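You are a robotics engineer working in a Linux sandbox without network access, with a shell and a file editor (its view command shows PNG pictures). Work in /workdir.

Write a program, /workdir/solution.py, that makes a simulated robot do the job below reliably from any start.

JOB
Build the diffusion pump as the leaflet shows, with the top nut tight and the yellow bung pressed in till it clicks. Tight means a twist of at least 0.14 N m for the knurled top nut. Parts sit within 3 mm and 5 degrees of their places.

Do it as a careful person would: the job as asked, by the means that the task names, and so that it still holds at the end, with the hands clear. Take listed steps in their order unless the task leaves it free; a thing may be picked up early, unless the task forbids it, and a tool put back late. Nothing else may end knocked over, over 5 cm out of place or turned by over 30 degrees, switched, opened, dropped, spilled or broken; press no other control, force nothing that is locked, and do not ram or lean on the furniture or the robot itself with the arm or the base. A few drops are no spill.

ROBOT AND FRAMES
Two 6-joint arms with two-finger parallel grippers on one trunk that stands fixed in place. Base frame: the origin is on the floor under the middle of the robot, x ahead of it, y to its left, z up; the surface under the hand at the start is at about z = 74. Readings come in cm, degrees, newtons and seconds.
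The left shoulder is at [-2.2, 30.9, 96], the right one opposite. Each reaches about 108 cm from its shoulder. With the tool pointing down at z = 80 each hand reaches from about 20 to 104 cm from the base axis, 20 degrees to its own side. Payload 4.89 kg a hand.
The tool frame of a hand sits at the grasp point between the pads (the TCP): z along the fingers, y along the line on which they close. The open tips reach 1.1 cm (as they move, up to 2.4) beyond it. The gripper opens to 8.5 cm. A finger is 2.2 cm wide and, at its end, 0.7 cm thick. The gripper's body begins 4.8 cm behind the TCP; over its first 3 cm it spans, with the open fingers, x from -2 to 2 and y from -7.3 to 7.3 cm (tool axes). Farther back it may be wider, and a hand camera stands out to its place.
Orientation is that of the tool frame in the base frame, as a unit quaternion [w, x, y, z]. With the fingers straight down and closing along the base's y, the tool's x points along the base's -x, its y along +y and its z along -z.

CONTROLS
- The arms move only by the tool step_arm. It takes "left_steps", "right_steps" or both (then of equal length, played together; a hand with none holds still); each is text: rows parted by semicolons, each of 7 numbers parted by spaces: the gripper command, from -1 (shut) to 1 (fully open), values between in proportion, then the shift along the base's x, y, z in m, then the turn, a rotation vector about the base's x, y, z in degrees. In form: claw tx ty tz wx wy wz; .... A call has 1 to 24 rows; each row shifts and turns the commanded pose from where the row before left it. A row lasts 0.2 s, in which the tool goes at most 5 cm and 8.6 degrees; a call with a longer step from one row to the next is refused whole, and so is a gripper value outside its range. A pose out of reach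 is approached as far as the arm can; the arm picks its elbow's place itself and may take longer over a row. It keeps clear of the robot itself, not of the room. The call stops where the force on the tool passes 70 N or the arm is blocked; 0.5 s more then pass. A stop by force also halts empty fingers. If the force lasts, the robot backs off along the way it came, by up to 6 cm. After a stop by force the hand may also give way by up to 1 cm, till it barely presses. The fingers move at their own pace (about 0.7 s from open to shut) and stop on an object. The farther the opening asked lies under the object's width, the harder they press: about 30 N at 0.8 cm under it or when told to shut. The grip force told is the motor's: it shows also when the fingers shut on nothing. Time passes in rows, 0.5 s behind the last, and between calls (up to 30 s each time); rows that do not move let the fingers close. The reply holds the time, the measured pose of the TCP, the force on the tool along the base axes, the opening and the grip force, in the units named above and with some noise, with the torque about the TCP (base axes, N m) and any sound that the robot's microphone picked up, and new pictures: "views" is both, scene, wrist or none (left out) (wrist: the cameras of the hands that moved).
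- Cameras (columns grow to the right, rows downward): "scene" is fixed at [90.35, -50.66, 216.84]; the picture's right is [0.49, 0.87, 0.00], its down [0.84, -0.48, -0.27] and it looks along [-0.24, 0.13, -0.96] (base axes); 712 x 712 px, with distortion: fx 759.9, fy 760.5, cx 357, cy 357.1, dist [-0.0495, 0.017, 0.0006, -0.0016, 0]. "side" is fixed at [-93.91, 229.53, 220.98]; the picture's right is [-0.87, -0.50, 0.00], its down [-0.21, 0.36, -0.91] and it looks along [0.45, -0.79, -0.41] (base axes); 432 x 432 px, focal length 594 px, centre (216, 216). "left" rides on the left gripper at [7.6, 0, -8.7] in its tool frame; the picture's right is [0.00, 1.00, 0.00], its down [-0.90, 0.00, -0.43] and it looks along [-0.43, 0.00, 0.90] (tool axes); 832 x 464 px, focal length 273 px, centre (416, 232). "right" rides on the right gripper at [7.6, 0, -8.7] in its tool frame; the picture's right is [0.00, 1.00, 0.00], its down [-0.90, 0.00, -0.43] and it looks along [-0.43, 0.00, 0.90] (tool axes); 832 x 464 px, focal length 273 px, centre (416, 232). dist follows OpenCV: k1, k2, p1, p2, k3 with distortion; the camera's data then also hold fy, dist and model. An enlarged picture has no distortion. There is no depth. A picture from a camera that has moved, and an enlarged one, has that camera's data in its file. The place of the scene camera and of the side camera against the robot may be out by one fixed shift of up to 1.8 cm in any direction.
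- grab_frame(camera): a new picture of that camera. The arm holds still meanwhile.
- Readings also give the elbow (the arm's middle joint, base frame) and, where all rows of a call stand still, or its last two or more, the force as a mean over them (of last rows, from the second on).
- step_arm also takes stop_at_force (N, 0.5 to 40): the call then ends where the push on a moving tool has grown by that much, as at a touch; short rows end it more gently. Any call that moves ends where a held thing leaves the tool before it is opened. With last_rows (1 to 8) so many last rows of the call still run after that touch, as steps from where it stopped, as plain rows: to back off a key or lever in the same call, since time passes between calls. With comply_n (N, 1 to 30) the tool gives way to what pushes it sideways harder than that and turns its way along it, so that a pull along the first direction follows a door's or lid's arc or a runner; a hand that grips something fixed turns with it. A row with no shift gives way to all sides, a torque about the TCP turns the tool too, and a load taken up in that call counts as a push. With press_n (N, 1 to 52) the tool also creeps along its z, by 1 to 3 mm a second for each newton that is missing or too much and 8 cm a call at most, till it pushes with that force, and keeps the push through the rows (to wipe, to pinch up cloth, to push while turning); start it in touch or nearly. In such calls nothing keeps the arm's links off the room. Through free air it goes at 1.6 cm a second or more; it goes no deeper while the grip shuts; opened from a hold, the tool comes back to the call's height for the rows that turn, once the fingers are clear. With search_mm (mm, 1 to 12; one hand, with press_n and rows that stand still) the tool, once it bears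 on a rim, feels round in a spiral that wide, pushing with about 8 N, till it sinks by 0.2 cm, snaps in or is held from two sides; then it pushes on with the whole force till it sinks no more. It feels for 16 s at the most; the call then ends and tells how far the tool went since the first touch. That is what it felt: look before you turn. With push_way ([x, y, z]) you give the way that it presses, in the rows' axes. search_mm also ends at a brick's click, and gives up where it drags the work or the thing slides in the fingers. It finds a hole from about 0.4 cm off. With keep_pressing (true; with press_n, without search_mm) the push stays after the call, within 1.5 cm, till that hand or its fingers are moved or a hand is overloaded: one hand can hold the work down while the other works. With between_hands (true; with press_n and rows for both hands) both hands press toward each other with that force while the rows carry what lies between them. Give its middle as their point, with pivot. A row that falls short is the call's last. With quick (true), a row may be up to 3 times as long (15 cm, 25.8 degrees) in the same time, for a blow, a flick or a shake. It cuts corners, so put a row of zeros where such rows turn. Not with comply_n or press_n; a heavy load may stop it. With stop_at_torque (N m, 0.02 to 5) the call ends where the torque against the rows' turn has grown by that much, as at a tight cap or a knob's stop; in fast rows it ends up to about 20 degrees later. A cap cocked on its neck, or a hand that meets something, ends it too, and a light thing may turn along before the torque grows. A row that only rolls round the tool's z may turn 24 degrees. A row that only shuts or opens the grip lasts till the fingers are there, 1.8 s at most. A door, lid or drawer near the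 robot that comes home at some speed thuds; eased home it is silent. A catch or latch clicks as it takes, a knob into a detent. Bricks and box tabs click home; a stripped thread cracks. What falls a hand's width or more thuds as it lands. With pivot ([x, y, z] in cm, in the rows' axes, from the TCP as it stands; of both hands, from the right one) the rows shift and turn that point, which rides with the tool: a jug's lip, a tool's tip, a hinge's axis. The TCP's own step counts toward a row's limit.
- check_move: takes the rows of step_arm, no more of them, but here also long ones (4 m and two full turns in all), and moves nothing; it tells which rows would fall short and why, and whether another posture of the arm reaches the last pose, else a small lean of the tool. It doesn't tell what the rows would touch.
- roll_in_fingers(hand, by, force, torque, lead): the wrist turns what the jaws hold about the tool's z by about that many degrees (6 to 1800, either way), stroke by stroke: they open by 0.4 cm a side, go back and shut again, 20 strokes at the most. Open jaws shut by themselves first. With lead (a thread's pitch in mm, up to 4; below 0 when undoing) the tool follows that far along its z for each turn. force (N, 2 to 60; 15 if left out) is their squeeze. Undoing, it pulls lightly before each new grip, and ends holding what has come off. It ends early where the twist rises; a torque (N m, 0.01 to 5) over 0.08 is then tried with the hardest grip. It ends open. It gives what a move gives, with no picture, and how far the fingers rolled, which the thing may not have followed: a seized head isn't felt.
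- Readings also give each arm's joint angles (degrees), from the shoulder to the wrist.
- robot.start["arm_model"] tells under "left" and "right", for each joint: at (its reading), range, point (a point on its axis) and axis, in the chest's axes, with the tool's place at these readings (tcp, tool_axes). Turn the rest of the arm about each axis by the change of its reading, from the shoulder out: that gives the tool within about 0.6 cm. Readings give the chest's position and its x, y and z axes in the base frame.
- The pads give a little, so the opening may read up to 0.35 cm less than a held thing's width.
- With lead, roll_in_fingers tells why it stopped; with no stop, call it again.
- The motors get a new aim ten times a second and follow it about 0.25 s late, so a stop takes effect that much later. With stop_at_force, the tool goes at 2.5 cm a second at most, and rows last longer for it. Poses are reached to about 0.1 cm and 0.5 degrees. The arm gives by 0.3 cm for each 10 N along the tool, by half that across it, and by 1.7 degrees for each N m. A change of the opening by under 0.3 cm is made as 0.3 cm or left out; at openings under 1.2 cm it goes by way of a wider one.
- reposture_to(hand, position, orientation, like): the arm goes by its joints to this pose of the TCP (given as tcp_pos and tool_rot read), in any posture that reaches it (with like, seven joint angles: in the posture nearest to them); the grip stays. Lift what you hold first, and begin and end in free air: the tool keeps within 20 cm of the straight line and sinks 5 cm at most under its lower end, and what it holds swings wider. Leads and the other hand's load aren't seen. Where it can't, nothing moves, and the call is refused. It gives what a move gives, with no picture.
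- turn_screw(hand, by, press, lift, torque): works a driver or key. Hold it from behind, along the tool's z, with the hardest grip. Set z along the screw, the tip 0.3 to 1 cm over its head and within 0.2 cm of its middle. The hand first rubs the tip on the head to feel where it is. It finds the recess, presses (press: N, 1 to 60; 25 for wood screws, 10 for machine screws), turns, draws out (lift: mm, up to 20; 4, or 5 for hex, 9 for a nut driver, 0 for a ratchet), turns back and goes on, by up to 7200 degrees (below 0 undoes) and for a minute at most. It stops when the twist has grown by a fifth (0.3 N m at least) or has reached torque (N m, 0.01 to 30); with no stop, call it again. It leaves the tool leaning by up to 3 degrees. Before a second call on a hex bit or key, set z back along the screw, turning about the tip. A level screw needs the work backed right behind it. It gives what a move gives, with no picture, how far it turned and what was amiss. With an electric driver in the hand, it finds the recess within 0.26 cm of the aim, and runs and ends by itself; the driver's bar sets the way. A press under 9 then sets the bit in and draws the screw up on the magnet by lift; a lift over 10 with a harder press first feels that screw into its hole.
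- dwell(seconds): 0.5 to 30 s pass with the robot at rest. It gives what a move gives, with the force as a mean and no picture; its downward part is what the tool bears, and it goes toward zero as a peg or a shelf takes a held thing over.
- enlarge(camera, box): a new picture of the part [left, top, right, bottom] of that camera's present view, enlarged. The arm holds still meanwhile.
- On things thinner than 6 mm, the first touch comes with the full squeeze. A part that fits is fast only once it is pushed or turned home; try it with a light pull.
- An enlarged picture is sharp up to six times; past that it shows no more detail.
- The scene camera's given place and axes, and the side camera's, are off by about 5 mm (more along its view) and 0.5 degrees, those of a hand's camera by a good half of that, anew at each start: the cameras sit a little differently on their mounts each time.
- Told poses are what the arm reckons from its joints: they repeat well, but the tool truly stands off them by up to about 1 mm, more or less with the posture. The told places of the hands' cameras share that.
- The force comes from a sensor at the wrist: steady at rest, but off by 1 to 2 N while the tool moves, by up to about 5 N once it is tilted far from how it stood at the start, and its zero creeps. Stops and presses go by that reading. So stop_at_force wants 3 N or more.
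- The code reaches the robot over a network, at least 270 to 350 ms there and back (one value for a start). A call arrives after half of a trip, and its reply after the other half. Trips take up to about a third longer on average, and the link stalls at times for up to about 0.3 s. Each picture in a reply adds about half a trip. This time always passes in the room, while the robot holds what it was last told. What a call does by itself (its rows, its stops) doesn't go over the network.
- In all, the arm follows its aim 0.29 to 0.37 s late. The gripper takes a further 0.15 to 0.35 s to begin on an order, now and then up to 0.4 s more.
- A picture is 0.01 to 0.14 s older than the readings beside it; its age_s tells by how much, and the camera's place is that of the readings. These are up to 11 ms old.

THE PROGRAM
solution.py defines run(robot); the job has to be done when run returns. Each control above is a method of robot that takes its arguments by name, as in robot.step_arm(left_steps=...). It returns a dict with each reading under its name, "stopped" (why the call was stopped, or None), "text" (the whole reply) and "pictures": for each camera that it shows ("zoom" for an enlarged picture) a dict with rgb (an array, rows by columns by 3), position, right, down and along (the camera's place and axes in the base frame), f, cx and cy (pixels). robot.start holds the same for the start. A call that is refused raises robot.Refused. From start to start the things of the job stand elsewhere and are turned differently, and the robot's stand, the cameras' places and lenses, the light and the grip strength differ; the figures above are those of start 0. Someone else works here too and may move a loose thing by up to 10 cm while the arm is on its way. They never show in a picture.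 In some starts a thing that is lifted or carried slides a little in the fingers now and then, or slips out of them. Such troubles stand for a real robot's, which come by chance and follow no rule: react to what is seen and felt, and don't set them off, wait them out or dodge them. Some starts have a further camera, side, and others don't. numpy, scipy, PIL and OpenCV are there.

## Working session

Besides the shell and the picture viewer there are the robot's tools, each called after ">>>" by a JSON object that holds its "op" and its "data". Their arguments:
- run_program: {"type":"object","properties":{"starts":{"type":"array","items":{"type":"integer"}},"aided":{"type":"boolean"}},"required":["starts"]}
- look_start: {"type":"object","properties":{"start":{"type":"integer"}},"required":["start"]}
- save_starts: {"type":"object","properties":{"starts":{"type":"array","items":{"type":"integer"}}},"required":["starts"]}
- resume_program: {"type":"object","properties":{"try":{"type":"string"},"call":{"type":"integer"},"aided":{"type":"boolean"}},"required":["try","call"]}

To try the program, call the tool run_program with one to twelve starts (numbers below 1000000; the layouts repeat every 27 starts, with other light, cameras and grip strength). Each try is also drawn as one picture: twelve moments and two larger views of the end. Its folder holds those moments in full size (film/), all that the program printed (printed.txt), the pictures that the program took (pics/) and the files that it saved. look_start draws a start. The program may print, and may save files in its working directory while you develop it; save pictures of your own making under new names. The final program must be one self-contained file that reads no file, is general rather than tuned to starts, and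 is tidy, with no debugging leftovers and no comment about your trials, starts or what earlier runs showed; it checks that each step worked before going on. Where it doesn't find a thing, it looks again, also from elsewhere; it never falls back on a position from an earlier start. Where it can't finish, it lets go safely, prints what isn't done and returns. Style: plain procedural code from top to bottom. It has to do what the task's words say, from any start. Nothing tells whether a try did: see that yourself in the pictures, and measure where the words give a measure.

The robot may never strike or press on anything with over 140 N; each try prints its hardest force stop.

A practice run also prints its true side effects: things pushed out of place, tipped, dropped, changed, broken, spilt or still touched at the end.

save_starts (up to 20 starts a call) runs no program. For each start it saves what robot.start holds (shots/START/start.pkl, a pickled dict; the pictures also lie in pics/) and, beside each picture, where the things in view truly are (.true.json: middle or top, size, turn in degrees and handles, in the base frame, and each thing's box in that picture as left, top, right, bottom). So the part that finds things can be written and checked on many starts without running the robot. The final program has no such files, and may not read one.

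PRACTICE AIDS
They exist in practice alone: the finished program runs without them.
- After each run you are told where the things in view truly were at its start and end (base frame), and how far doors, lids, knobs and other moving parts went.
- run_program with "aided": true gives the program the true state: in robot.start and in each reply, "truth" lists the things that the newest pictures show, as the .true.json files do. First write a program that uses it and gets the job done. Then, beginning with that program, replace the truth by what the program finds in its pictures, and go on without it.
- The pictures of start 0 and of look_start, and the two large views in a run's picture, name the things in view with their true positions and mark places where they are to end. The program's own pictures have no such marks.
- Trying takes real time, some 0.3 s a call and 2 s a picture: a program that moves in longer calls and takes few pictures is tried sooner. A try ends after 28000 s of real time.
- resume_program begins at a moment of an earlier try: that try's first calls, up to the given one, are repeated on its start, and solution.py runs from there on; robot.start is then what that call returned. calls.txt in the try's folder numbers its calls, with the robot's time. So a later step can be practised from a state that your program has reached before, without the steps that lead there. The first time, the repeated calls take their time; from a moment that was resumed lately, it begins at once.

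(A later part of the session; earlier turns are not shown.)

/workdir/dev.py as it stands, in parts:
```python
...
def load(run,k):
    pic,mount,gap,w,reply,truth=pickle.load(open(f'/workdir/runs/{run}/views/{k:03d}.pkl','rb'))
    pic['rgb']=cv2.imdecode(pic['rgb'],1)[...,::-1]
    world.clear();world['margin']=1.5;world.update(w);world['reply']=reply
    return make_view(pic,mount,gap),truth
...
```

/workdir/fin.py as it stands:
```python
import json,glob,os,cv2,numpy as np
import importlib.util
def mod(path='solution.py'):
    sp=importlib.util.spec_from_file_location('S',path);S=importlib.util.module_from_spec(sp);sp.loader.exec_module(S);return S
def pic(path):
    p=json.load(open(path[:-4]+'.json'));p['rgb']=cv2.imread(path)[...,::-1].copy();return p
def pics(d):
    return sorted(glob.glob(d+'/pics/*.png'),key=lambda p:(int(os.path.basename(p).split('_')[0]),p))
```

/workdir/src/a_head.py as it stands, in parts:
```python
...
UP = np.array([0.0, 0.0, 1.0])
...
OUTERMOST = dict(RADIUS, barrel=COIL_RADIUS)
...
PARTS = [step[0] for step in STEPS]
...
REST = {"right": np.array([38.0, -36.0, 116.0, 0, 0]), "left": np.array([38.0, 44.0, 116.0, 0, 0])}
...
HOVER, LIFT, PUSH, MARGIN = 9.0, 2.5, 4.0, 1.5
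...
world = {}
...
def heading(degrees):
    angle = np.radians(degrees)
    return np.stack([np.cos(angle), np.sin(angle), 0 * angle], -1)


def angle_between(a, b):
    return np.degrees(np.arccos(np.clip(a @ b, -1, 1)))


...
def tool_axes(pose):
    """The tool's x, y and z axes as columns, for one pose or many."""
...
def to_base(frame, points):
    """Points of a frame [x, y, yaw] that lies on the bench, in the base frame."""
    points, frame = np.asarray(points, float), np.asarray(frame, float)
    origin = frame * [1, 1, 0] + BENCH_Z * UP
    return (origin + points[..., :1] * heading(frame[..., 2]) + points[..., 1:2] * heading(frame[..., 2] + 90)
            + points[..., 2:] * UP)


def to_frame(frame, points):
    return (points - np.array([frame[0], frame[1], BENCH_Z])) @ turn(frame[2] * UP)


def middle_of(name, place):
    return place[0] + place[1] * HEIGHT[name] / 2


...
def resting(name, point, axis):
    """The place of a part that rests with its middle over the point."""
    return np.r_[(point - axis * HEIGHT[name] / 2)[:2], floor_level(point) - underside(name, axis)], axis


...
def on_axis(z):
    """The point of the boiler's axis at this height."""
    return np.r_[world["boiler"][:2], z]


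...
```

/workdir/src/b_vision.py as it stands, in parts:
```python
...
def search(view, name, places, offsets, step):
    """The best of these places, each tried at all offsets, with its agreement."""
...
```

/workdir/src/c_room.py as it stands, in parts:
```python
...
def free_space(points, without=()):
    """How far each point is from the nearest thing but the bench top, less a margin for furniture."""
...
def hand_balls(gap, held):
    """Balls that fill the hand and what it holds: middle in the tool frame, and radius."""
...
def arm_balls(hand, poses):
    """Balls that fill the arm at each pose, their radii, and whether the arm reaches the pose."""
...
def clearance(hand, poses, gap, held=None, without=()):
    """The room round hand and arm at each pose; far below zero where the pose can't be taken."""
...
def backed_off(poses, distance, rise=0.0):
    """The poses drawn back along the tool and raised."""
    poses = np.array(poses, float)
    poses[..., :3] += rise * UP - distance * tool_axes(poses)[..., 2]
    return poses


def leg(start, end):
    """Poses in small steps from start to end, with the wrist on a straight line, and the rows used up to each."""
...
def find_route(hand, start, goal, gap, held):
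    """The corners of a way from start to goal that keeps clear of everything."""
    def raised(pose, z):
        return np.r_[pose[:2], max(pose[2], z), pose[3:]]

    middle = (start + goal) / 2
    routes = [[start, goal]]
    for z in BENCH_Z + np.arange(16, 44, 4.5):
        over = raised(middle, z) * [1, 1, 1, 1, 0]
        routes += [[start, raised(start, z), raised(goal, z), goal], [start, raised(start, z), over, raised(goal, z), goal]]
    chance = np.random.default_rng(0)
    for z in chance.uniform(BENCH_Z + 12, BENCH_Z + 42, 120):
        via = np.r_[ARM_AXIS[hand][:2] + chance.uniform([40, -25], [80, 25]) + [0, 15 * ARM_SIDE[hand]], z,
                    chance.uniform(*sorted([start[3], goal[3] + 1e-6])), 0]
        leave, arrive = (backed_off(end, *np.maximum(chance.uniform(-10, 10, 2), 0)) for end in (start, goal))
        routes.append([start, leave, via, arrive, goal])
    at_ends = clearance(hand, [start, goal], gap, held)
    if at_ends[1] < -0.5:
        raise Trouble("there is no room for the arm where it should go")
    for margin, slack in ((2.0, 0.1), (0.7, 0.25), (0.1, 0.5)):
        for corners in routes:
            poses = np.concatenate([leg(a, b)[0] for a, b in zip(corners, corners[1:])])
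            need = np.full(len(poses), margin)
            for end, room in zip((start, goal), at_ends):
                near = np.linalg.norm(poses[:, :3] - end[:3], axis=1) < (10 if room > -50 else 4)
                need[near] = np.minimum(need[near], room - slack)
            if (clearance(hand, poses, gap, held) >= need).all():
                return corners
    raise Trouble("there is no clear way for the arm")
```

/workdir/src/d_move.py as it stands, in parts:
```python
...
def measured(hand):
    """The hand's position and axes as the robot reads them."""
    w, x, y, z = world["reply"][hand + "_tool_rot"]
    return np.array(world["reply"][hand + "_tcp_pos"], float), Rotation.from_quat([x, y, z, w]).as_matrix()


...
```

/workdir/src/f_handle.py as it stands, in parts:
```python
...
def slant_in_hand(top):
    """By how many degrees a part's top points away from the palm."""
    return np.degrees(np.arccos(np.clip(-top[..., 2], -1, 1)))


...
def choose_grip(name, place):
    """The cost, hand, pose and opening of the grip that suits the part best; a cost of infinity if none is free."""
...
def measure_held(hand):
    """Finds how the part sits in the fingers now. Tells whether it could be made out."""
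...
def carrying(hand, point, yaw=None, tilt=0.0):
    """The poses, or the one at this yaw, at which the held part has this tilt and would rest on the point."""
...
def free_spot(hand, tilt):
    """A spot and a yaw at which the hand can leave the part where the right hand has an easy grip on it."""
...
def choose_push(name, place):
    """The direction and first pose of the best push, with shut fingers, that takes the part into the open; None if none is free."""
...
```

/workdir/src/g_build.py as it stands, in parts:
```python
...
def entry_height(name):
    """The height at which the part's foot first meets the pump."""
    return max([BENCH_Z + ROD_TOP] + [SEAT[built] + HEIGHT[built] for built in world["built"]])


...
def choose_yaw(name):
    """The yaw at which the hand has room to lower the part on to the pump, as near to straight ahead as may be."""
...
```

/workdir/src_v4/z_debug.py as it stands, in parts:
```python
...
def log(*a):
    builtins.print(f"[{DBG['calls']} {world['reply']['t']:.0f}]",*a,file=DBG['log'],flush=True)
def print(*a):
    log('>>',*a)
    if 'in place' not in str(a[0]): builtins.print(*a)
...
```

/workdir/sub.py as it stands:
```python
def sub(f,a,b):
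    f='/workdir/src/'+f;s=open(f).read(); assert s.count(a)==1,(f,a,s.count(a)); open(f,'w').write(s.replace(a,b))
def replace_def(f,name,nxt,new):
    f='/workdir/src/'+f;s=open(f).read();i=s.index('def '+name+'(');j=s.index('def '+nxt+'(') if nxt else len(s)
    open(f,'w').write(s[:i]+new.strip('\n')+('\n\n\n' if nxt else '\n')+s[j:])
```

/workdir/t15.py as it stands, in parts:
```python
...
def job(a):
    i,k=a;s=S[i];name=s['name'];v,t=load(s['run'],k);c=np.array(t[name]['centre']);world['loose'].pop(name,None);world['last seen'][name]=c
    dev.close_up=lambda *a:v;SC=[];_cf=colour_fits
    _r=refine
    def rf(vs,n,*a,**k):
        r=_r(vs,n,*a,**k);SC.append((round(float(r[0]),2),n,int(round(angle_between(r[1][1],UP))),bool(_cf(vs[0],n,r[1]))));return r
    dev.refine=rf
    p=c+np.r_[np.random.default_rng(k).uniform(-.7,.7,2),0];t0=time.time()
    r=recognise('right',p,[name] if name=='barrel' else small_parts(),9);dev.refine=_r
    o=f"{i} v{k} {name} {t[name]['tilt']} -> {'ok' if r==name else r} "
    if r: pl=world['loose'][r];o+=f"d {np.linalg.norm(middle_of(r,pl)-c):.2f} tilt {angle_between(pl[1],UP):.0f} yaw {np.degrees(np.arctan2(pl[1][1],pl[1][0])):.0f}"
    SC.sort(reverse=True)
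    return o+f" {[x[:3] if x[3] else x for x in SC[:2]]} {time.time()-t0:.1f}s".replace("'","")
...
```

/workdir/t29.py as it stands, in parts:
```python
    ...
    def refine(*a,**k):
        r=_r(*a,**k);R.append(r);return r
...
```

```bash
cd /workdir; grep -n -B10 -A10 "caught" runs/029_start2006/log.txt | cut -c1-250; grep -c . runs/029_start2006/log.txt; grep -E "top nut" runs/029_start2006/log.txt | grep -v recognise | cut -c1-250;  grep -E "top nut|large skirt" runs/029_start2001/log.txt | grep -v recognise | cut -c1-250
```

```text
101-[231 470]   held small chimney [ 0.42  0.   -0.18] tilt 15.2 v63 small chimney:0.7 small chimney:0.82 small chimney:0.82 mid [ 73.31 -30.18  86.24] TRUE [73.4, -30.1, 86.1] 0 gap 1.72
102-[233 473]   held small chimney [ 0.41  0.01 -0.18] tilt 15.2 v64 small chimney:0.75 small chimney:0.74 small chimney:0.74 mid [ 73.92 -27.7   82.45] TRUE [74.0, -27.6, 82.3] 0 gap 1.72
103-[236 478]     step_arm stopped in row 12 (right hand): FORCE [] [73.88, -28.07, 76.88] [-0.2, 0.6, 1.8] [-0.19, 0.0, 0.02] 1.72
104-[238 485] >> set down right [ 73.31 -30.38  85.54  75.09  15.15]
105-[238 485] grip small chimney (np.float64(0.0), 'right', array([ 73.93, -27.75,  76.94,   0.  ,   0.  ]), np.float64(4.2))
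106-[238 485] grip small chimney (np.float64(0.0), 'right', array([ 73.93, -27.75,  76.94,   0.  ,   0.  ]), np.float64(4.2))
107-[242 490]   recognise right [ 73.93 -27.75  75.  ] small chimney v66 small chimney:0.75 top nut:0.29 small skirt:0.26 [ 73.99 -27.59  75.  ] [0. 0. 1.] TRUE [74.1, -27.7, 75.0] 0
108-[246 501]   shut right small chimney [ 73.94 -27.6   76.89   0.11  -0.11] 1.72 (array([-0.06, -0.  ,  2.89]), array([ 0.,  0., -1.]))
109-[250 508]   held small chimney [ 0.07  0.05 -0.2 ] tilt 0.0 v67 small chimney:0.49 small chimney:0.65 small chimney:0.65 mid [ 86.45 -30.83  91.89] TRUE [86.6, -30.9, 91.8] 0 gap 1.72
110-[253 514]     step_arm stopped in row 5 (right hand): FORCE [] [86.59, -30.95, 89.13] [-1.4, 1.5, 1.0] [-0.16, -0.03, -0.01] 1.72
111:[254 517] >> small chimney: caught 2.3 cm too high
112-[255 517]   held small chimney [ 0.05  0.05 -0.2 ] tilt 0.0 v68 small chimney:0.68 small chimney:0.69 small chimney:0.69 mid [ 86.67 -30.94  91.72] TRUE [86.8, -31.1, 91.6] 1 gap 1.72
113-[259 525]     step_arm stopped in row 8 (right hand): FORCE [] [86.54, -30.97, 86.98] [-0.5, 0.4, 1.8] [-0.08, -0.01, 0.01] 1.72
114-[259 528]   lowered small chimney [ 86.49 -30.92  84.24] 84.1 [-0.5, 0.4, 1.8]
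115-[263 534]   seat small chimney 0.3 0.81 v69  TRUE [86.6, -31.0, 85.1] 0
116-[263 534] >> small chimney: in place
117-[263 534] grip small skirt (np.float64(68.25), 'right', array([ 74.87, -17.81,  76.72,   7.5 ,  15.  ]), np.float64(5.4))
118-[263 534] grip small skirt (np.float64(68.25), 'right', array([ 74.87, -17.81,  76.72,   7.5 ,  15.  ]), np.float64(5.4))
119-[268 541]   recognise right [ 75.3  -17.75  74.75] small skirt v71 small skirt:0.77 cold cap:0.38 top nut:0.31 [ 75.44 -17.82  74.75] [0. 0. 1.] TRUE [75.5, -17.9, 74.7] 0
120-[272 552]   shut right small skirt [ 75.02 -17.82  76.69   7.6   15.53] 2.92 (array([0.33, 0.  , 2.69]), array([-0.27, -0.  , -0.96]))
121-[276 559]   held small skirt [0.28 0.05 0.17] tilt 15.5 v72 small skirt:0.77 small skirt:0.88 small skirt:0.88 mid [ 71.66 -28.31  85.9 ] TRUE [71.7, -28.4, 85.9] 0 gap 2.92
194
[305 615] grip top nut (np.float64(77.25), 'right', array([103.32, -55.94,  76.8 , -22.5 ,  30.  ]), np.float64(4.6))
[305 615] grip top nut (np.float64(77.25), 'right', array([103.32, -55.94,  76.8 , -22.5 ,  30.  ]), np.float64(4.6))
[313 631]   shut right top nut [103.27 -55.9   76.75 -23.04  29.58] 2.18 (array([0.56, 0.  , 2.8 ]), array([-0.49, -0.  , -0.87]))
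[317 643] >> top nut: the top nut slipped out of the fingers
[321 645] grip top nut (np.float64(0.0), 'right', array([56.79,  3.99, 76.62,  0.  ,  0.  ]), np.float64(4.6))
[321 645] grip top nut (np.float64(0.0), 'right', array([56.79,  3.99, 76.62,  0.  ,  0.  ]), np.float64(4.6))
[329 663]   shut right top nut [56.81  3.92 76.62  0.11  0.34] 2.11 (array([0.01, 0.  , 2.64]), array([-0., -0., -1.]))
[333 672]   held top nut [-0.03  0.05  0.02] tilt 0.2 v85 top nut:0.65 top nut:0.76 top nut:0.77 mid [ 86.58 -30.83  91.34] TRUE [86.6, -30.9, 91.4] 1 gap 2.11
[336 679]   lowered top nut [ 86.57 -30.89  87.27] 87.3 [-0.5, 0.6, 0.8]
[345 846]   seat top nut 0.05 0.85 v86  TRUE [86.6, -31.0, 87.3] 0
[345 846] >> top nut: in place
[86 163] grip large skirt (np.float64(0.0), 'right', array([ 85.39, -35.99,  76.31,   0.  ,   0.  ]), np.float64(7.1))
[86 163] grip large skirt (np.float64(0.0), 'right', array([ 85.39, -35.99,  76.31,   0.  ,   0.  ]), np.float64(7.1))
[95 180]   shut right large skirt [ 85.26 -36.01  76.31   0.     0.  ] 4.67 (array([ 0.01, -0.  ,  2.3 ]), array([ 0.,  0., -1.]))
[101 192]   held large skirt [ 0.06 -0.01 -0.01] tilt -0.0 v38 large skirt:0.91 large skirt:0.93 large skirt:0.94 mid [ 76.7  -31.05  91.52] TRUE [76.6, -31.0, 91.5] 0 gap 4.67
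[105 205]   lowered large skirt [ 76.71 -31.08  80.86] 81.2 [-0.1, 0.0, -0.3]
[109 211]   seat large skirt 0.05 0.78 v39  TRUE [76.7, -31.0, 80.5] 0
[109 211] >> large skirt: in place
[234 465] grip top nut (np.float64(0.0), 'right', array([ 86.56, -43.38,  76.62,   0.  ,   0.  ]), np.float64(4.6))
[234 465] grip top nut (np.float64(0.0), 'right', array([ 86.56, -43.38,  76.62,   0.  ,   0.  ]), np.float64(4.6))
[243 482]   shut right top nut [ 86.43 -43.39  76.65   0.34   0.23] 2.21 (array([-0.01, -0.  ,  2.64]), array([-0.,  0., -1.]))
[247 489]   held top nut [-0.01 -0.    0.02] tilt 0.2 v70 top nut:0.81 top nut:0.79 top nut:0.8 mid [ 76.71 -31.03  91.39] TRUE [76.6, -31.0, 91.3] 0 gap 2.21
[250 496]   lowered top nut [ 76.73 -31.04  87.34] 87.3 [-0.3, -0.2, 0.8]
[259 669]   seat top nut 0.15 0.86 v71  TRUE [76.6, -31.0, 87.3] 0
[259 669] >> top nut: in place
```

```bash
cd /workdir; cat dev.py; cat > t30.py <<'EOF'
import dev,pickle,numpy as np
from dev import *
pic,mount,gap,w,rep,truth=pickle.load(open('runs/029_start2008/views/036.pkl','rb'))
world.update(w);world['reply']=rep
print(w['bench'],w['leaflet'],w['boiler'],w['margin'],w['held'])
print({k:v[0] for k,v in w['loose'].items()})
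held=w['held']['right']
yaw=choose_yaw('large skirt');print(yaw)
goal=carrying('right',on_axis(entry_height('large skirt')+3),yaw)
start=np.array([79.36,-73.25,76.26+11.5,0,0])
print(goal,clearance('right',[start,goal],4.67,held))
for c in ([start,goal],):
    poses=leg(*c)[0];print(clearance('right',poses,4.67,held))
try: print(find_route('right',start,goal,4.67,held))
except Trouble as t: print(t)
EOF
python3 t30.py
```

```text
import glob,pickle,numpy as np,cv2,time
np.set_printoptions(precision=3,suppress=True,linewidth=200)
exec(''.join(open(f).read() for f in sorted(glob.glob('/workdir/src/[a-y]_*.py'))))
def draw(view,name,place,im=None,col=(255,0,255)):
    if im is None:
        im=np.clip(view['rgb'],0,255).astype(np.uint8);im[view['open']==0]//=2
    P,_,_=outline(name,place,view['eye'])
    for u in project(view,P+place[0]): cv2.circle(im,tuple(np.round(u).astype(int)),1,col,-1)
    return im
def sheet(ims,cols,out='v/a.png',w=None):
    ims=[cv2.resize(i,(w,int(i.shape[0]*w/i.shape[1])),interpolation=cv2.INTER_AREA) if w else i for i in ims]
    while len(ims)%cols:ims.append(ims[0]*0)
    cv2.imwrite('/workdir/'+out,np.vstack([np.hstack(ims[i:i+cols]) for i in range(0,len(ims),cols)])[...,::-1])
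NM={'splash plate':'splash plate','large chimney':'large chimney','large jet skirt':'large skirt','medium chimney':'medium chimney','medium jet skirt':'medium skirt','small chimney':'small chimney','small jet skirt':'small skirt','copper cold cap':'cold cap','pump barrel':'barrel','knurled top nut':'top nut','inlet bung':'bung'}
def load(run,k):
    pic,mount,gap,w,reply,truth=pickle.load(open(f'/workdir/runs/{run}/views/{k:03d}.pkl','rb'))
    pic['rgb']=cv2.imdecode(pic['rgb'],1)[...,::-1]
    world.clear();world['margin']=1.5;world.update(w);world['reply']=reply
    return make_view(pic,mount,gap),truth
def rgb(v): return np.clip(v['rgb'],0,255).astype(np.uint8)
[ 34.35 -93.9    0.  ] [ 86.05 -37.3    0.2 ] [ 76.543 -31.078 -90.   ] 1.5 {'right': ('large skirt', array([-0.004,  0.   ,  2.25 ]), array([-0.002,  0.   , -1.   ])), 'left': None}
{'medium skirt': array([ 61.059, -31.748,  74.   ]), 'cold cap': array([ 64.933, -46.705,  74.   ]), 'medium chimney': array([ 84.791, -12.435,  74.   ]), 'small skirt': array([ 71.348, -16.002,  74.   ]), 'top nut': array([ 75.068, -65.066,  74.   ]), 'small chimney': array([ 65.186, -23.744,  74.   ]), 'bung': array([ 97.251, -63.271,  74.   ]), 'barrel': array([96.412,  1.474, 74.   ])}
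0.0
[ 76.534 -31.078  93.05    0.      0.115] [0.284 1.283]
[ 0.284  0.135 -0.013 -0.159 -0.291 -0.386 -0.441 -0.457 -0.436 -0.378 -0.286 -0.162 -0.008  0.172  0.377  0.603  0.847  1.109  1.385  1.673  1.973  2.282  2.6    2.924  3.255  3.592  3.934  4.28
  4.631  4.986  4.204  3.499  2.882  2.117  1.525  1.229  1.283]
there is no clear way for the arm
```

```bash
cd /workdir; cat > t31.py <<'EOF'
import dev,pickle,numpy as np,sys,time
from dev import *
from multiprocessing import Pool
def job(args):
    run,seed=args
    fs=sorted(glob.glob(f'runs/{run}/views/*.pkl'))
    pic,mount,gap,w,rep,truth=pickle.load(open(fs[30],'rb'))
    world.update(w);world['reply']=rep
    rng=np.random.default_rng(seed)
    out=[]
    world['built']=PARTS[:2];base={k:v for k,v in w['loose'].items() if k not in PARTS[:3]}
    for i in range(25):
        # spots near the edge of the usable area
        p=to_base(world['bench'],[rng.uniform(8,72),rng.choice([rng.uniform(8,40),rng.uniform(8,118)]),0])
        name='large skirt'
        world['loose']=dict(base);world['held']={'right':None,'left':None}
        if free_space(p+0.5*UP)<3: continue
        place=resting(name,p,UP);world['loose'][name]=place
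        cost,hand,pose,g=choose_grip(name,place)
        if hand is None: out.append(('nogrip',to_frame(world['bench'],p)[:2]));continue
        ok=[]
        try: find_route(hand,REST[hand] if hand=='left' else np.r_[on_axis(96),0,0],backed_off(pose,HOVER),g,None);ok.append(1)
        except Trouble: ok.append(0)
        del world['loose'][name]
        A=tool_axes(pose);world['held'][hand]=held=(name,(place[0]-pose[:3])@A,UP@A)
        start=backed_off(pose,HOVER,LIFT)
        if hand=='right' and pose[4]==0:
            goal=carrying('right',on_axis(entry_height(name)+3),choose_yaw(name))
        else:
            world['reply']=dict(rep);q=Rotation.from_matrix(A).as_quat();world['reply'][hand+'_tool_rot']=[q[3],*q[:3]];world['reply'][hand+'_tcp_pos']=start[:3]
            try: spot,yaw=free_spot(hand,0)
            except Trouble: out.append(('nospot',));continue
            goal=backed_off(carrying(hand,spot,yaw,0),HOVER,LIFT)
        try: find_route(hand,start,goal,4.7,held);ok.append(1)
        except Trouble: ok.append(0)
        out.append((tuple(ok),hand,to_frame(world['bench'],p)[:2],pose,round(cost)))
    return run,out
if __name__=='__main__':
    runs=[r.split('/')[1] for r in glob.glob('runs/029_*')]
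    t=time.time()
    from collections import Counter
    C=Counter()
    with Pool(8) as P:
        for run,out in P.imap(job,[(r,k) for k,r in enumerate(sorted(runs))]):
            for o in out:
                C[o[0]]+=1
                if o[0] not in((1,1),'nogrip'): print(run,o)
    print(C,time.time()-t)
EOF
nproc; OMP_NUM_THREADS=1 python3 t31.py
```

```text
2
Counter({(1, 1): 209, 'nogrip': 21}) 38.784385681152344
```

```bash
cd /workdir; cat >> t30.py <<'EOF'
def why(pose):
    own=hand_balls(4.67,held);flat=np.array([pose])
    balls,radii,_=arm_balls('right',flat)
    balls=np.concatenate([flat[:, None, :3] + own[:, :3] @ tool_axes(flat).transpose(0, 2, 1), balls], 1)[0]
    radii=np.r_[own[:,3],radii];d=free_space(balls)-radii;k=d.argmin();print(pose,k-len(own),balls[k],d[k].round(2))
for p in leg(start,goal)[0][::6]: why(p)
for dz in range(0,30,4): why(start+[0,0,dz,0,0])
for dz in range(0,30,4): why(goal+[0,0,dz,0,0])
EOF
python3 t30.py | tail -23
```

```text
[ 79.36 -73.25  87.76   0.     0.  ] 13 [ 32.134 -59.617 124.52 ] 0.28
[ 78.889 -66.221  88.642   0.      0.019] 13 [ 31.266 -56.453 126.976] -0.44
[ 78.418 -59.193  89.523   0.      0.038] 13 [ 30.487 -53.51  128.782] -0.01
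[ 77.947 -52.164  90.405   0.      0.057] 13 [ 29.856 -50.783 130.066] 1.38
[ 77.476 -45.135  91.287   0.      0.077] 13 [ 29.441 -48.248 130.903] 3.26
[ 77.005 -38.106  92.168   0.      0.096] -28 [ 76.507 -35.121  91.102] 4.2
[ 76.534 -31.078  93.05    0.      0.115] -4 [ 76.543 -31.078  91.55 ] 1.28
[ 79.36 -73.25  87.76   0.     0.  ] 13 [ 32.134 -59.617 124.52 ] 0.28
[ 79.36 -73.25  91.76   0.     0.  ] 13 [ 31.382 -59.134 125.477] -0.47
[ 79.36 -73.25  95.76   0.     0.  ] 13 [ 30.811 -58.767 126.166] -1.04
[ 79.36 -73.25  99.76   0.     0.  ] 13 [ 30.468 -58.547 126.565] -1.38
[ 79.36 -73.25 103.76   0.     0.  ] 13 [ 30.414 -58.512 126.627] -1.44
[ 79.36 -73.25 107.76   0.     0.  ] 13 [ 30.748 -58.727 126.24 ] -1.1
[ 79.36 -73.25 111.76   0.     0.  ] 13 [ 31.687 -59.33  125.096] -0.16
[ 79.36 -73.25 115.76   0.     0.  ] 13 [ 34.419 -61.085 121.196] 2.57
[ 76.534 -31.078  93.05    0.      0.115] -4 [ 76.543 -31.078  91.55 ] 1.28
[ 76.534 -31.078  97.05    0.      0.115] -4 [ 76.543 -31.078  95.55 ] 5.28
[ 76.534 -31.078 101.05    0.      0.115] 13 [ 27.559 -43.445 132.604] 7.07
[ 76.534 -31.078 105.05    0.      0.115] 13 [ 27.033 -43.427 132.91 ] 6.98
[ 76.534 -31.078 109.05    0.      0.115] 13 [ 26.86  -43.421 133.008] 6.95
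[ 76.534 -31.078 113.05    0.      0.115] 13 [ 27.103 -43.43  132.87 ] 6.99
[ 76.534 -31.078 117.05    0.      0.115] 13 [ 27.861 -43.456 132.424] 7.14
[ 76.534 -31.078 121.05    0.      0.115] 13 [ 29.345 -43.507 131.489] 7.54
```

```bash
cd /workdir; python3 - <<'EOF'
from sub import *
sub('c_room.py','''        routes.append([start, leave, via, arrive, goal])
''','''        routes.append([start, leave, via, arrive, goal])
        routes.append([start, start + chance.uniform() * (goal - start) + np.r_[chance.uniform(-10, 10, 3), 0, 0], goal])
''')
EOF
python3 t30.py | sed -n 8,9p;  OMP_NUM_THREADS=1 python3 t31.py
```

```text
[ 79.36 -73.25  87.76   0.     0.  ] 13 [ 32.134 -59.617 124.52 ] 0.28
[ 78.889 -66.221  88.642   0.      0.019] 13 [ 31.266 -56.453 126.976] -0.44
Counter({(1, 1): 209, 'nogrip': 21}) 37.3884654045105
```

```bash
cd /workdir; python3 t30.py | head -8 | tail -2
```

```text
[array([ 79.36, -73.25,  87.76,   0.  ,   0.  ]), array([ 86.998, -60.174,  97.378,   0.   ,   0.037]), array([ 76.534, -31.078,  93.05 ,   0.   ,   0.115])]
[ 79.36 -73.25  87.76   0.     0.  ] 13 [ 32.134 -59.617 124.52 ] 0.28
```

```bash
cd /workdir; cat > t32.py <<'EOF'
import dev,pickle,numpy as np,sys,time
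from dev import *
from multiprocessing import Pool
def job(args):
    run,seed=args
    fs=sorted(glob.glob(f'runs/{run}/views/*.pkl'))
    for f in fs:
        pic,mount,gap,w,rep,truth=pickle.load(open(f,'rb'))
        if len(w['loose'])==11: break
    else: return run,None,[]
    world['margin']=1.5;world.update(w);world['reply']=rep
    rng=np.random.default_rng(seed);out=[];L=dict(w['loose'])
    for k,name in enumerate(PARTS):
        world['built']=PARTS[:k]
        for i in range(5):
            world['loose']={n:L[n] for n in PARTS[k+1:]}
            p=L[name][0]+rng.uniform(5,10)*heading(rng.uniform(0,360))
            if free_space(p+0.5*UP)<OUTERMOST[name]+0.3: continue
            place=resting(name,p,UP);world['loose'][name]=place
            cost,hand,pose,g=choose_grip(name,place)
            r='ok'
            if hand is None:
                r='push' if choose_push(name,place)[0] is not None else 'none'
                if r=='none':
                    world['loose']={name:place}
                    if choose_grip(name,place)[1]: r='aside'
            out.append((r,name,to_frame(world['bench'],p)[:2],p[:2]))
    return run,world['bench'],out
if __name__=='__main__':
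    runs={}
    for r in sorted(glob.glob('runs/0*/views')):
        r=r.split('/')[1];runs[int(r.split('start')[1])%27]=r
    print(len(runs))
    t=time.time()
    from collections import Counter
    C=Counter()
    with Pool(2) as P:
        for run,b,out in P.imap(job,[(r,k) for k,r in runs.items()]):
            for o in out:
                C[o[0]]+=1
                if o[0]!='ok': print(run,b,o)
    print(C,time.time()-t)
EOF
OMP_NUM_THREADS=1 python3 t32.py
```

```text
16multiprocessing.pool.RemoteTraceback: 
"""
Traceback (most recent call last):
  File "/workdir/t32.py", line 20, in job
    cost,hand,pose,g=choose_grip(name,place)
                     ~~~~~~~~~~~^^^^^^^^^^^^
  File "<string>", line 1251, in choose_grip
KeyError: 'failed grips'
"""

The above exception was the direct cause of the following exception:

Traceback (most recent call last):
  File "/workdir/t32.py", line 38, in <module>
    for run,b,out in P.imap(job,[(r,k) for k,r in runs.items()]):
                     ~~~~~~^^^^^^^^^^^^^^^^^^^^^^^^^^^^^^^^^^^^^
KeyError: 'failed grips'
```

```bash
cd /workdir; sed -i "s/world\['margin'\]=1.5;world.update(w);world\['reply'\]=rep/world['margin']=1.5;world.update(w);world['reply']=rep;world['failed grips']=[]\n    if 'leaflet' not in w or 'bench' not in w or len(w['bench'])!=3: return run,None,[]/" t32.py; OMP_NUM_THREADS=1 python3 t32.py 2>&1 | tail -40
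```

```text
16
029_start2006 [ 44.05 -93.8    0.1 ] ('none', 'medium skirt', array([28.816, 13.478]), array([ 72.843, -80.272]))
029_start2006 [ 44.05 -93.8    0.1 ] ('none', 'medium skirt', array([23.785, 22.998]), array([ 67.795, -70.761]))
Counter({'ok': 677, 'none': 2}) 35.01865601539612
```

```bash
cd /workdir; cat t29.py; cat runs/025_start303/printed.txt; ls runs/025_start303/pics | sed -n '60,120p' | tr '\n' ' '
```

```text
from dev import *
from fin import pic
mount=np.array([0.15926243,-0.3953812,-0.02533867,-0.32436212,0.13091323,-0.08811543])
load('026_start303',30)
ims=[]
for k in (265,269,273,278,282,286,290,295,323):
    p=pic(f'runs/025_start303/pics/{k}_zoom.png');v=make_view(p,mount,2.15)
    axes=v['told'][1]@CAMERA_AXES.T;pos=v['told'][0]-axes@CAMERA_AT
    name='top nut';foot=np.array([0,0,2.62]);top=np.array([0,0,-1.])
    world['held']['right']=name,foot,top
    q=Rotation.from_matrix(axes).as_quat()
    world['reply']=dict(world['reply'],right_tcp_pos=pos,right_tool_rot=[q[3],*q[:3]],right_finger_gap=2.15)
    close_up=lambda *a:v
    R=[];_r=refine
    def refine(*a,**k):
        r=_r(*a,**k);R.append(r);return r
    measure_held('right');refine=_r
    s=' '.join(f"| {r[0]:.2f} {((r[1][0]-pos)@axes).round(2)} {np.degrees(np.arctan2(-(r[1][1]@axes)[0],-(r[1][1]@axes)[2])):.1f}" for r in R)
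    print(k,pos.round(2),np.degrees(np.arctan2(axes[0,2],-axes[2,2])).round(1),'foot',held_place('right')[0].round(2),s)
    if k in(265,269,278,323): ims.append(draw(v,name,held_place('right'))[60:400,200:640])
sheet(ims,2,'a.png',w=700)
splash plate: in place
large chimney: in place
large skirt: in place
medium chimney: in place
medium skirt: caught 2.7 cm too high
medium skirt: in place
small chimney: in place
small skirt: in place
top nut: caught 0.6 cm too high
top nut: caught 0.6 cm too high
top nut: caught 0.7 cm too high
top nut: caught 0.3 cm too high
top nut: caught 0.3 cm too high
top nut: caught 0.8 cm too high
top nut: caught 0.6 cm too high
top nut: caught 0.6 cm too high
top nut: it does not go on
top nut: in place
cold cap: in place
barrel: in place
bung: in place
048_zoom.png 049_zoom.json 049_zoom.png 062_zoom.json 062_zoom.png 073_zoom.json 073_zoom.png 077_right.json 077_right.png 078_zoom.json 078_zoom.png 089_zoom.json 089_zoom.png 099_zoom.json 099_zoom.png 102_right.json 102_right.png 103_zoom.json 103_zoom.png 115_zoom.json 115_zoom.png 124_zoom.json 124_zoom.png 128_right.json 128_right.png 129_zoom.json 129_zoom.png 139_zoom.json 139_zoom.png 149_zoom.json 149_zoom.png 152_right.json 152_right.png 153_zoom.json 153_zoom.png 164_zoom.json 164_zoom.png 170_zoom.json 170_zoom.png 179_zoom.json 179_zoom.png 181_right.json 181_right.png 182_zoom.json 182_zoom.png 186_right.json 186_right.png 187_zoom.json 187_zoom.png 196_zoom.json 196_zoom.png 205_zoom.json 205_zoom.png 210_right.json 210_right.png 211_zoom.json 211_zoom.png 220_zoom.json 220_zoom.png 222_zoom.json 222_zoom.png 
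```

```bash
cd /workdir; python3 - <<'EOF'
s=open('t29.py').read()
s=s.replace("from dev import *","import dev\nfrom dev import *").replace("    close_up=lambda *a:v","    dev.close_up=lambda *a:v").replace("    def refine(*a,**k):\n        r=_r(*a,**k);R.append(r);return r\n    measure_held('right');refine=_r","    def rf(*a,**k):\n        r=_r(*a,**k);R.append(r);return r\n    dev.refine=rf;measure_held('right');dev.refine=_r")
open('t29.py','w').write(s)
EOF
python3 t29.py; grep -E "mount|boiler|held top nut|lowered top" runs/029_start303/log.txt runs/026_start303/log.txt | cut -c1-230
```

```text
265 [ 66.7  -30.91  93.46] 0.5 foot [ 66.51 -30.92  90.83] | 0.69 [ 0.21 -0.    2.62] 0.0 | 0.77 [ 0.12 -0.    2.74] -0.1 | 0.77 [ 0.12 -0.    2.74] -0.0
269 [ 66.91 -30.89  93.42] 0.5 foot [ 66.72 -30.89  90.8 ] | 0.69 [ 0.21 -0.    2.62] -0.0 | 0.76 [ 0.12 -0.    2.75] 0.2 | 0.75 [ 0.12 -0.    2.75] 0.2
273 [ 66.98 -31.03  93.44] 0.5 foot [ 66.8  -31.04  90.82] | 0.68 [ 0.21 -0.    2.62] 0.0 | 0.78 [ 0.12 -0.    2.76] 0.4 | 0.78 [ 0.12 -0.    2.75] 0.5
278 [ 67.01 -30.99  93.4 ] 0.3 foot [ 66.81 -30.99  90.78] | 0.68 [ 0.21 -0.    2.62] -0.0 | 0.74 [ 0.13 -0.    2.74] 0.4 | 0.73 [ 0.13 -0.    2.74] 0.4
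282 [ 66.7  -31.04  93.34] 0.3 foot [ 66.49 -31.04  90.72] | 0.67 [ 0.23 -0.    2.62] -0.0 | 0.75 [ 0.12 -0.    2.76] 0.0 | 0.75 [ 0.12 -0.    2.77] 0.0
286 [ 66.9  -30.68  93.45] 0.3 foot [ 66.54 -30.69  90.83] | 0.66 [ 0.37 -0.    2.62] -0.0 | 0.78 [ 0.23 -0.    2.8 ] -0.2 | 0.78 [ 0.24 -0.    2.79] -0.1
290 [ 66.99 -31.06  93.38] 0.5 foot [ 66.78 -31.06  90.57] | 0.64 [ 0.37 -0.    2.62] -0.0 | 0.84 [ 0.22 -0.    2.81] -0.2 | 0.85 [ 0.23 -0.    2.81] -0.2
295 [ 67.16 -30.98  93.6 ] -0.2 foot [ 66.92 -30.98  90.8 ] | 0.63 [ 0.36 -0.    2.62] -0.0 | 0.84 [ 0.24 -0.    2.8 ] 0.5 | 0.84 [ 0.24 -0.    2.81] 0.6
323 [ 66.63 -30.96  93.38] -0.4 foot [ 66.62 -30.97  90.76] | 0.77 [-0.01 -0.01  2.62] -0.0 | 0.84 [ 0.04 -0.    2.53] -0.3 | 0.83 [ 0.04 -0.    2.53] -0.3
runs/029_start303/log.txt:[16 32] mount [ 0.16 -0.39 -0.01 -0.31  0.13 -0.17] [ 66.65 -30.96  74.  ] [0.82 0.78 0.76 0.78 0.84] v8 boiler:0.82 boiler:0.81 boiler:0.78
runs/029_start303/log.txt:[16 32] boiler [ 66.65 -30.96 -88.5 ]
runs/029_start303/log.txt:[295 619]   held top nut [-0.01  0.01 -0.  ] tilt 0.1 v79 top nut:0.75 top nut:0.81 top nut:0.82 mid [ 66.69 -30.98  91.39] TRUE [66.6, -31.0, 91.4] 0 gap 2.08
runs/029_start303/log.txt:[297 625]   lowered top nut [ 66.68 -30.95  87.29] 87.3 [-0.9, 1.0, 0.8]
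runs/026_start303/log.txt:[16 31] mount [ 0.16 -0.39 -0.03 -0.32  0.14 -0.09] [ 66.66 -30.96  74.  ] [0.81 0.77 0.76 0.8  0.81] v8 boiler:0.79 boiler:0.79 boiler:0.79
runs/026_start303/log.txt:[16 31] boiler [ 66.66 -30.96 -90.  ]
```

View /workdir/a.png

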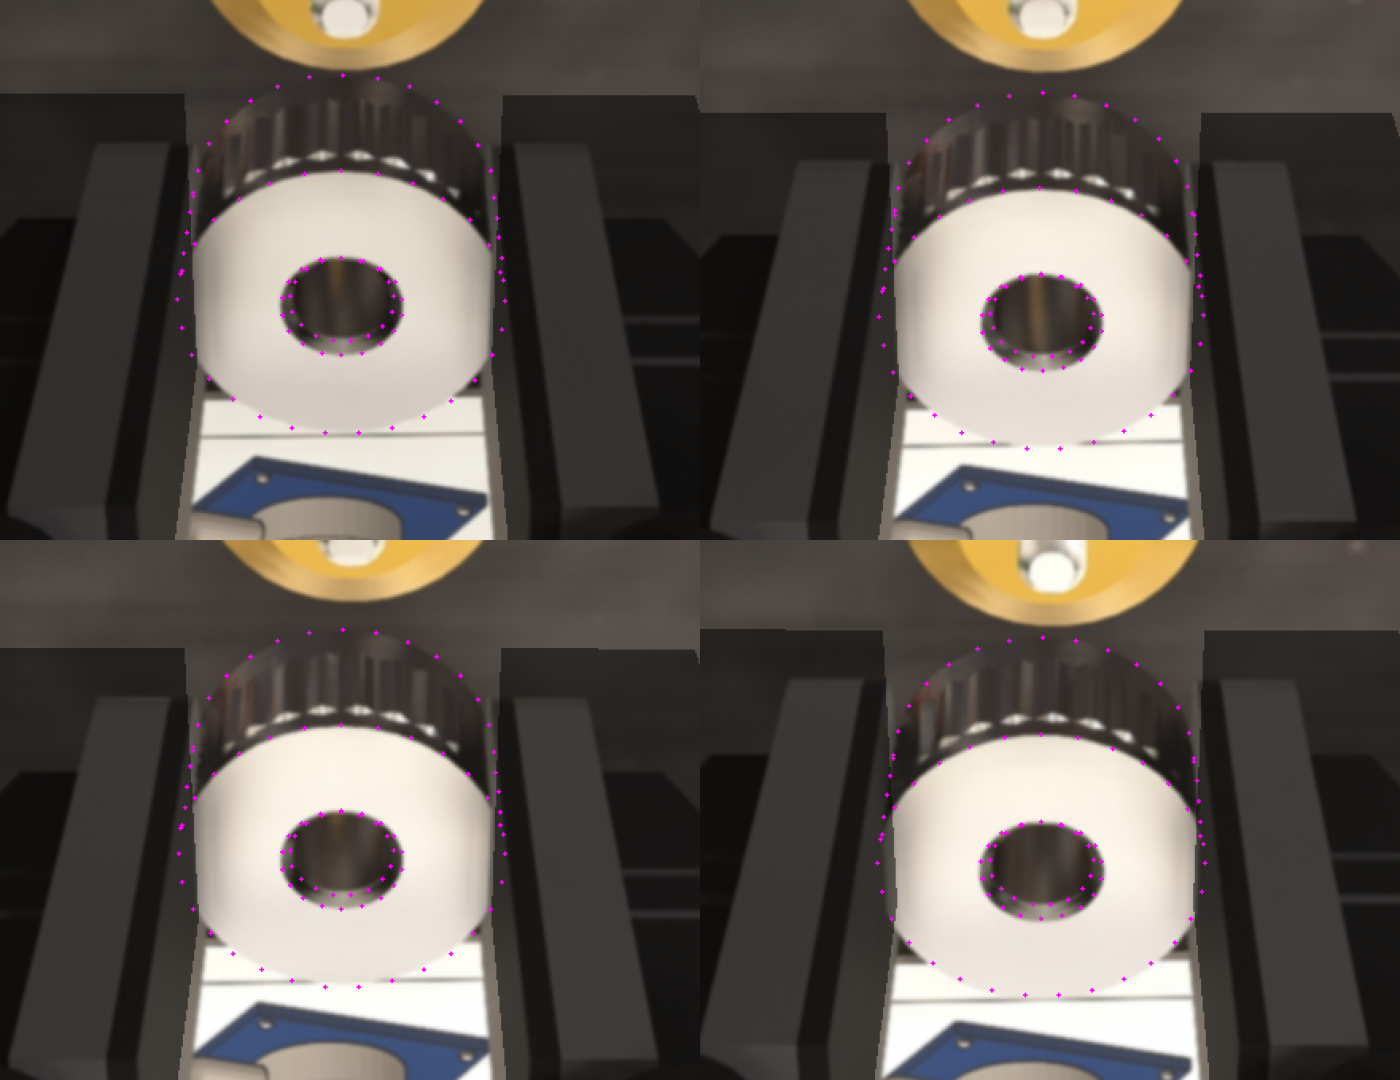

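```bash
cd /workdir; cat > t33.py <<'EOF'
import dev,re,pickle
from dev import *
from multiprocessing import Pool
def job(a):
    run,k=a
    v,truth=load(run,k)
    if not world['held']['right']: return None
    name,foot,top=world['held']['right']
    if slant_in_hand(top)>5: return None
    dev.close_up=lambda *a:v
    R=[];_r=dev.refine
    def rf(*a,**k):
        r=_r(*a,**k);R.append(r);return r
    dev.refine=rf;measure_held('right');dev.refine=_r
    pos,axes=measured('right')
    st=R[0];sl=max(R[1:],key=lambda r:r[0])
    T=np.array(truth[name]['centre'])
    return run,k,name,st[0],sl[0],(middle_of(name,st[1])-T)@axes,(middle_of(name,sl[1])-T)@axes,angle_between(st[1][1],sl[1][1]),truth[name]['tilt'],(sl[1][0]-st[1][0])@axes
if __name__=='__main__':
    jobs=[]
    for f in sorted(glob.glob('runs/029_*/log.txt')):
        for l in open(f):
            m=re.search(r'held .* v(\d+) ',l)
            if m: jobs.append((f.split('/')[1],int(m.group(1))))
    with Pool(2) as P: out=[o for o in P.map(job,jobs) if o]
    pickle.dump(out,open('t33.pkl','wb'))
    for n in PARTS:
        o=[x for x in out if x[2]==n]
        A=np.array([x[5] for x in o]);B=np.array([x[6] for x in o]);D=np.array([x[9] for x in o])
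        print(f'{n:15s}',len(o),'steady',A.mean(0).round(2),A.std(0).round(2),'slid',B.mean(0).round(2),B.std(0).round(2),'dz',np.sort(D[:,2]).round(2),'gain',np.round(np.mean([x[4]-x[3] for x in o]),2))
EOF
OMP_NUM_THREADS=1 python3 t33.py
```

```text
splash plate    12 steady [ 0.02 -0.01 -0.02] [0.07 0.07 0.05] slid [ 0.05 -0.01 -0.08] [0.08 0.07 0.04] dz [-0.14 -0.09 -0.08 -0.08 -0.08 -0.07 -0.05 -0.05 -0.05 -0.03 -0.03 -0.02] gain 0.08
large chimney   12 steady [ 0.02 -0.    0.  ] [0.07 0.05 0.05] slid [ 0.07 -0.   -0.08] [0.08 0.06 0.03] dz [-0.16 -0.13 -0.12 -0.09 -0.08 -0.08 -0.08 -0.07 -0.05 -0.05 -0.05 -0.03] gain 0.13
large skirt     14 steady [ 0.05 -0.   -0.01] [0.07 0.03 0.04] slid [ 0.09 -0.   -0.08] [0.07 0.03 0.04] dz [-0.17 -0.13 -0.1  -0.1  -0.09 -0.08 -0.08 -0.07 -0.07 -0.04 -0.04 -0.03 -0.03  0.01] gain 0.13
medium chimney  12 steady [ 0.05  0.01 -0.06] [0.12 0.07 0.19] slid [ 0.07  0.01 -0.1 ] [0.06 0.07 0.03] dz [-0.13 -0.12 -0.11 -0.11 -0.09 -0.09 -0.09 -0.09 -0.08 -0.07 -0.04  0.57] gain 0.12
medium skirt    12 steady [ 0.01 -0.01  0.  ] [0.06 0.07 0.04] slid [ 0.06 -0.01 -0.08] [0.07 0.06 0.04] dz [-0.14 -0.11 -0.11 -0.1  -0.09 -0.07 -0.06 -0.06 -0.06 -0.05 -0.04 -0.03] gain 0.1
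small chimney   13 steady [ 0.02 -0.   -0.  ] [0.08 0.07 0.05] slid [ 0.09  0.   -0.11] [0.08 0.07 0.04] dz [-0.22 -0.2  -0.15 -0.13 -0.12 -0.12 -0.12 -0.1  -0.09 -0.06 -0.06 -0.05  0.  ] gain 0.08
small skirt     12 steady [-0.    0.    0.02] [0.07 0.05 0.03] slid [ 0.06  0.   -0.08] [0.06 0.05 0.03] dz [-0.15 -0.14 -0.13 -0.11 -0.1  -0.1  -0.1  -0.1  -0.08 -0.08 -0.08 -0.04] gain 0.1
top nut         12 steady [-0.01 -0.   -0.  ] [0.07 0.05 0.04] slid [ 0.07 -0.   -0.12] [0.07 0.05 0.02] dz [-0.17 -0.16 -0.14 -0.14 -0.13 -0.13 -0.13 -0.13 -0.11 -0.09 -0.08 -0.04] gain 0.07
cold cap        12 steady [ 0.01  0.01 -0.03] [0.08 0.06 0.04] slid [ 0.03  0.01 -0.07] [0.08 0.06 0.03] dz [-0.1  -0.08 -0.07 -0.06 -0.06 -0.05 -0.05 -0.04 -0.02 -0.01 -0.01  0.01] gain 0.03
barrel          12 steady [ 0.03 -0.   -0.02] [0.09 0.06 0.06] slid [0.   0.01 0.01] [0.07 0.05 0.04] dz [-0.08 -0.04 -0.01 -0.    0.02  0.02  0.02  0.03  0.04  0.05  0.06  0.28] gain 0.06
bung            12 steady [ 0.01 -0.01 -0.  ] [0.05 0.05 0.04] slid [ 0.04 -0.01 -0.06] [0.06 0.05 0.03] dz [-0.08 -0.08 -0.08 -0.08 -0.07 -0.06 -0.06 -0.05 -0.05 -0.03 -0.03  0.02] gain 0.04
```

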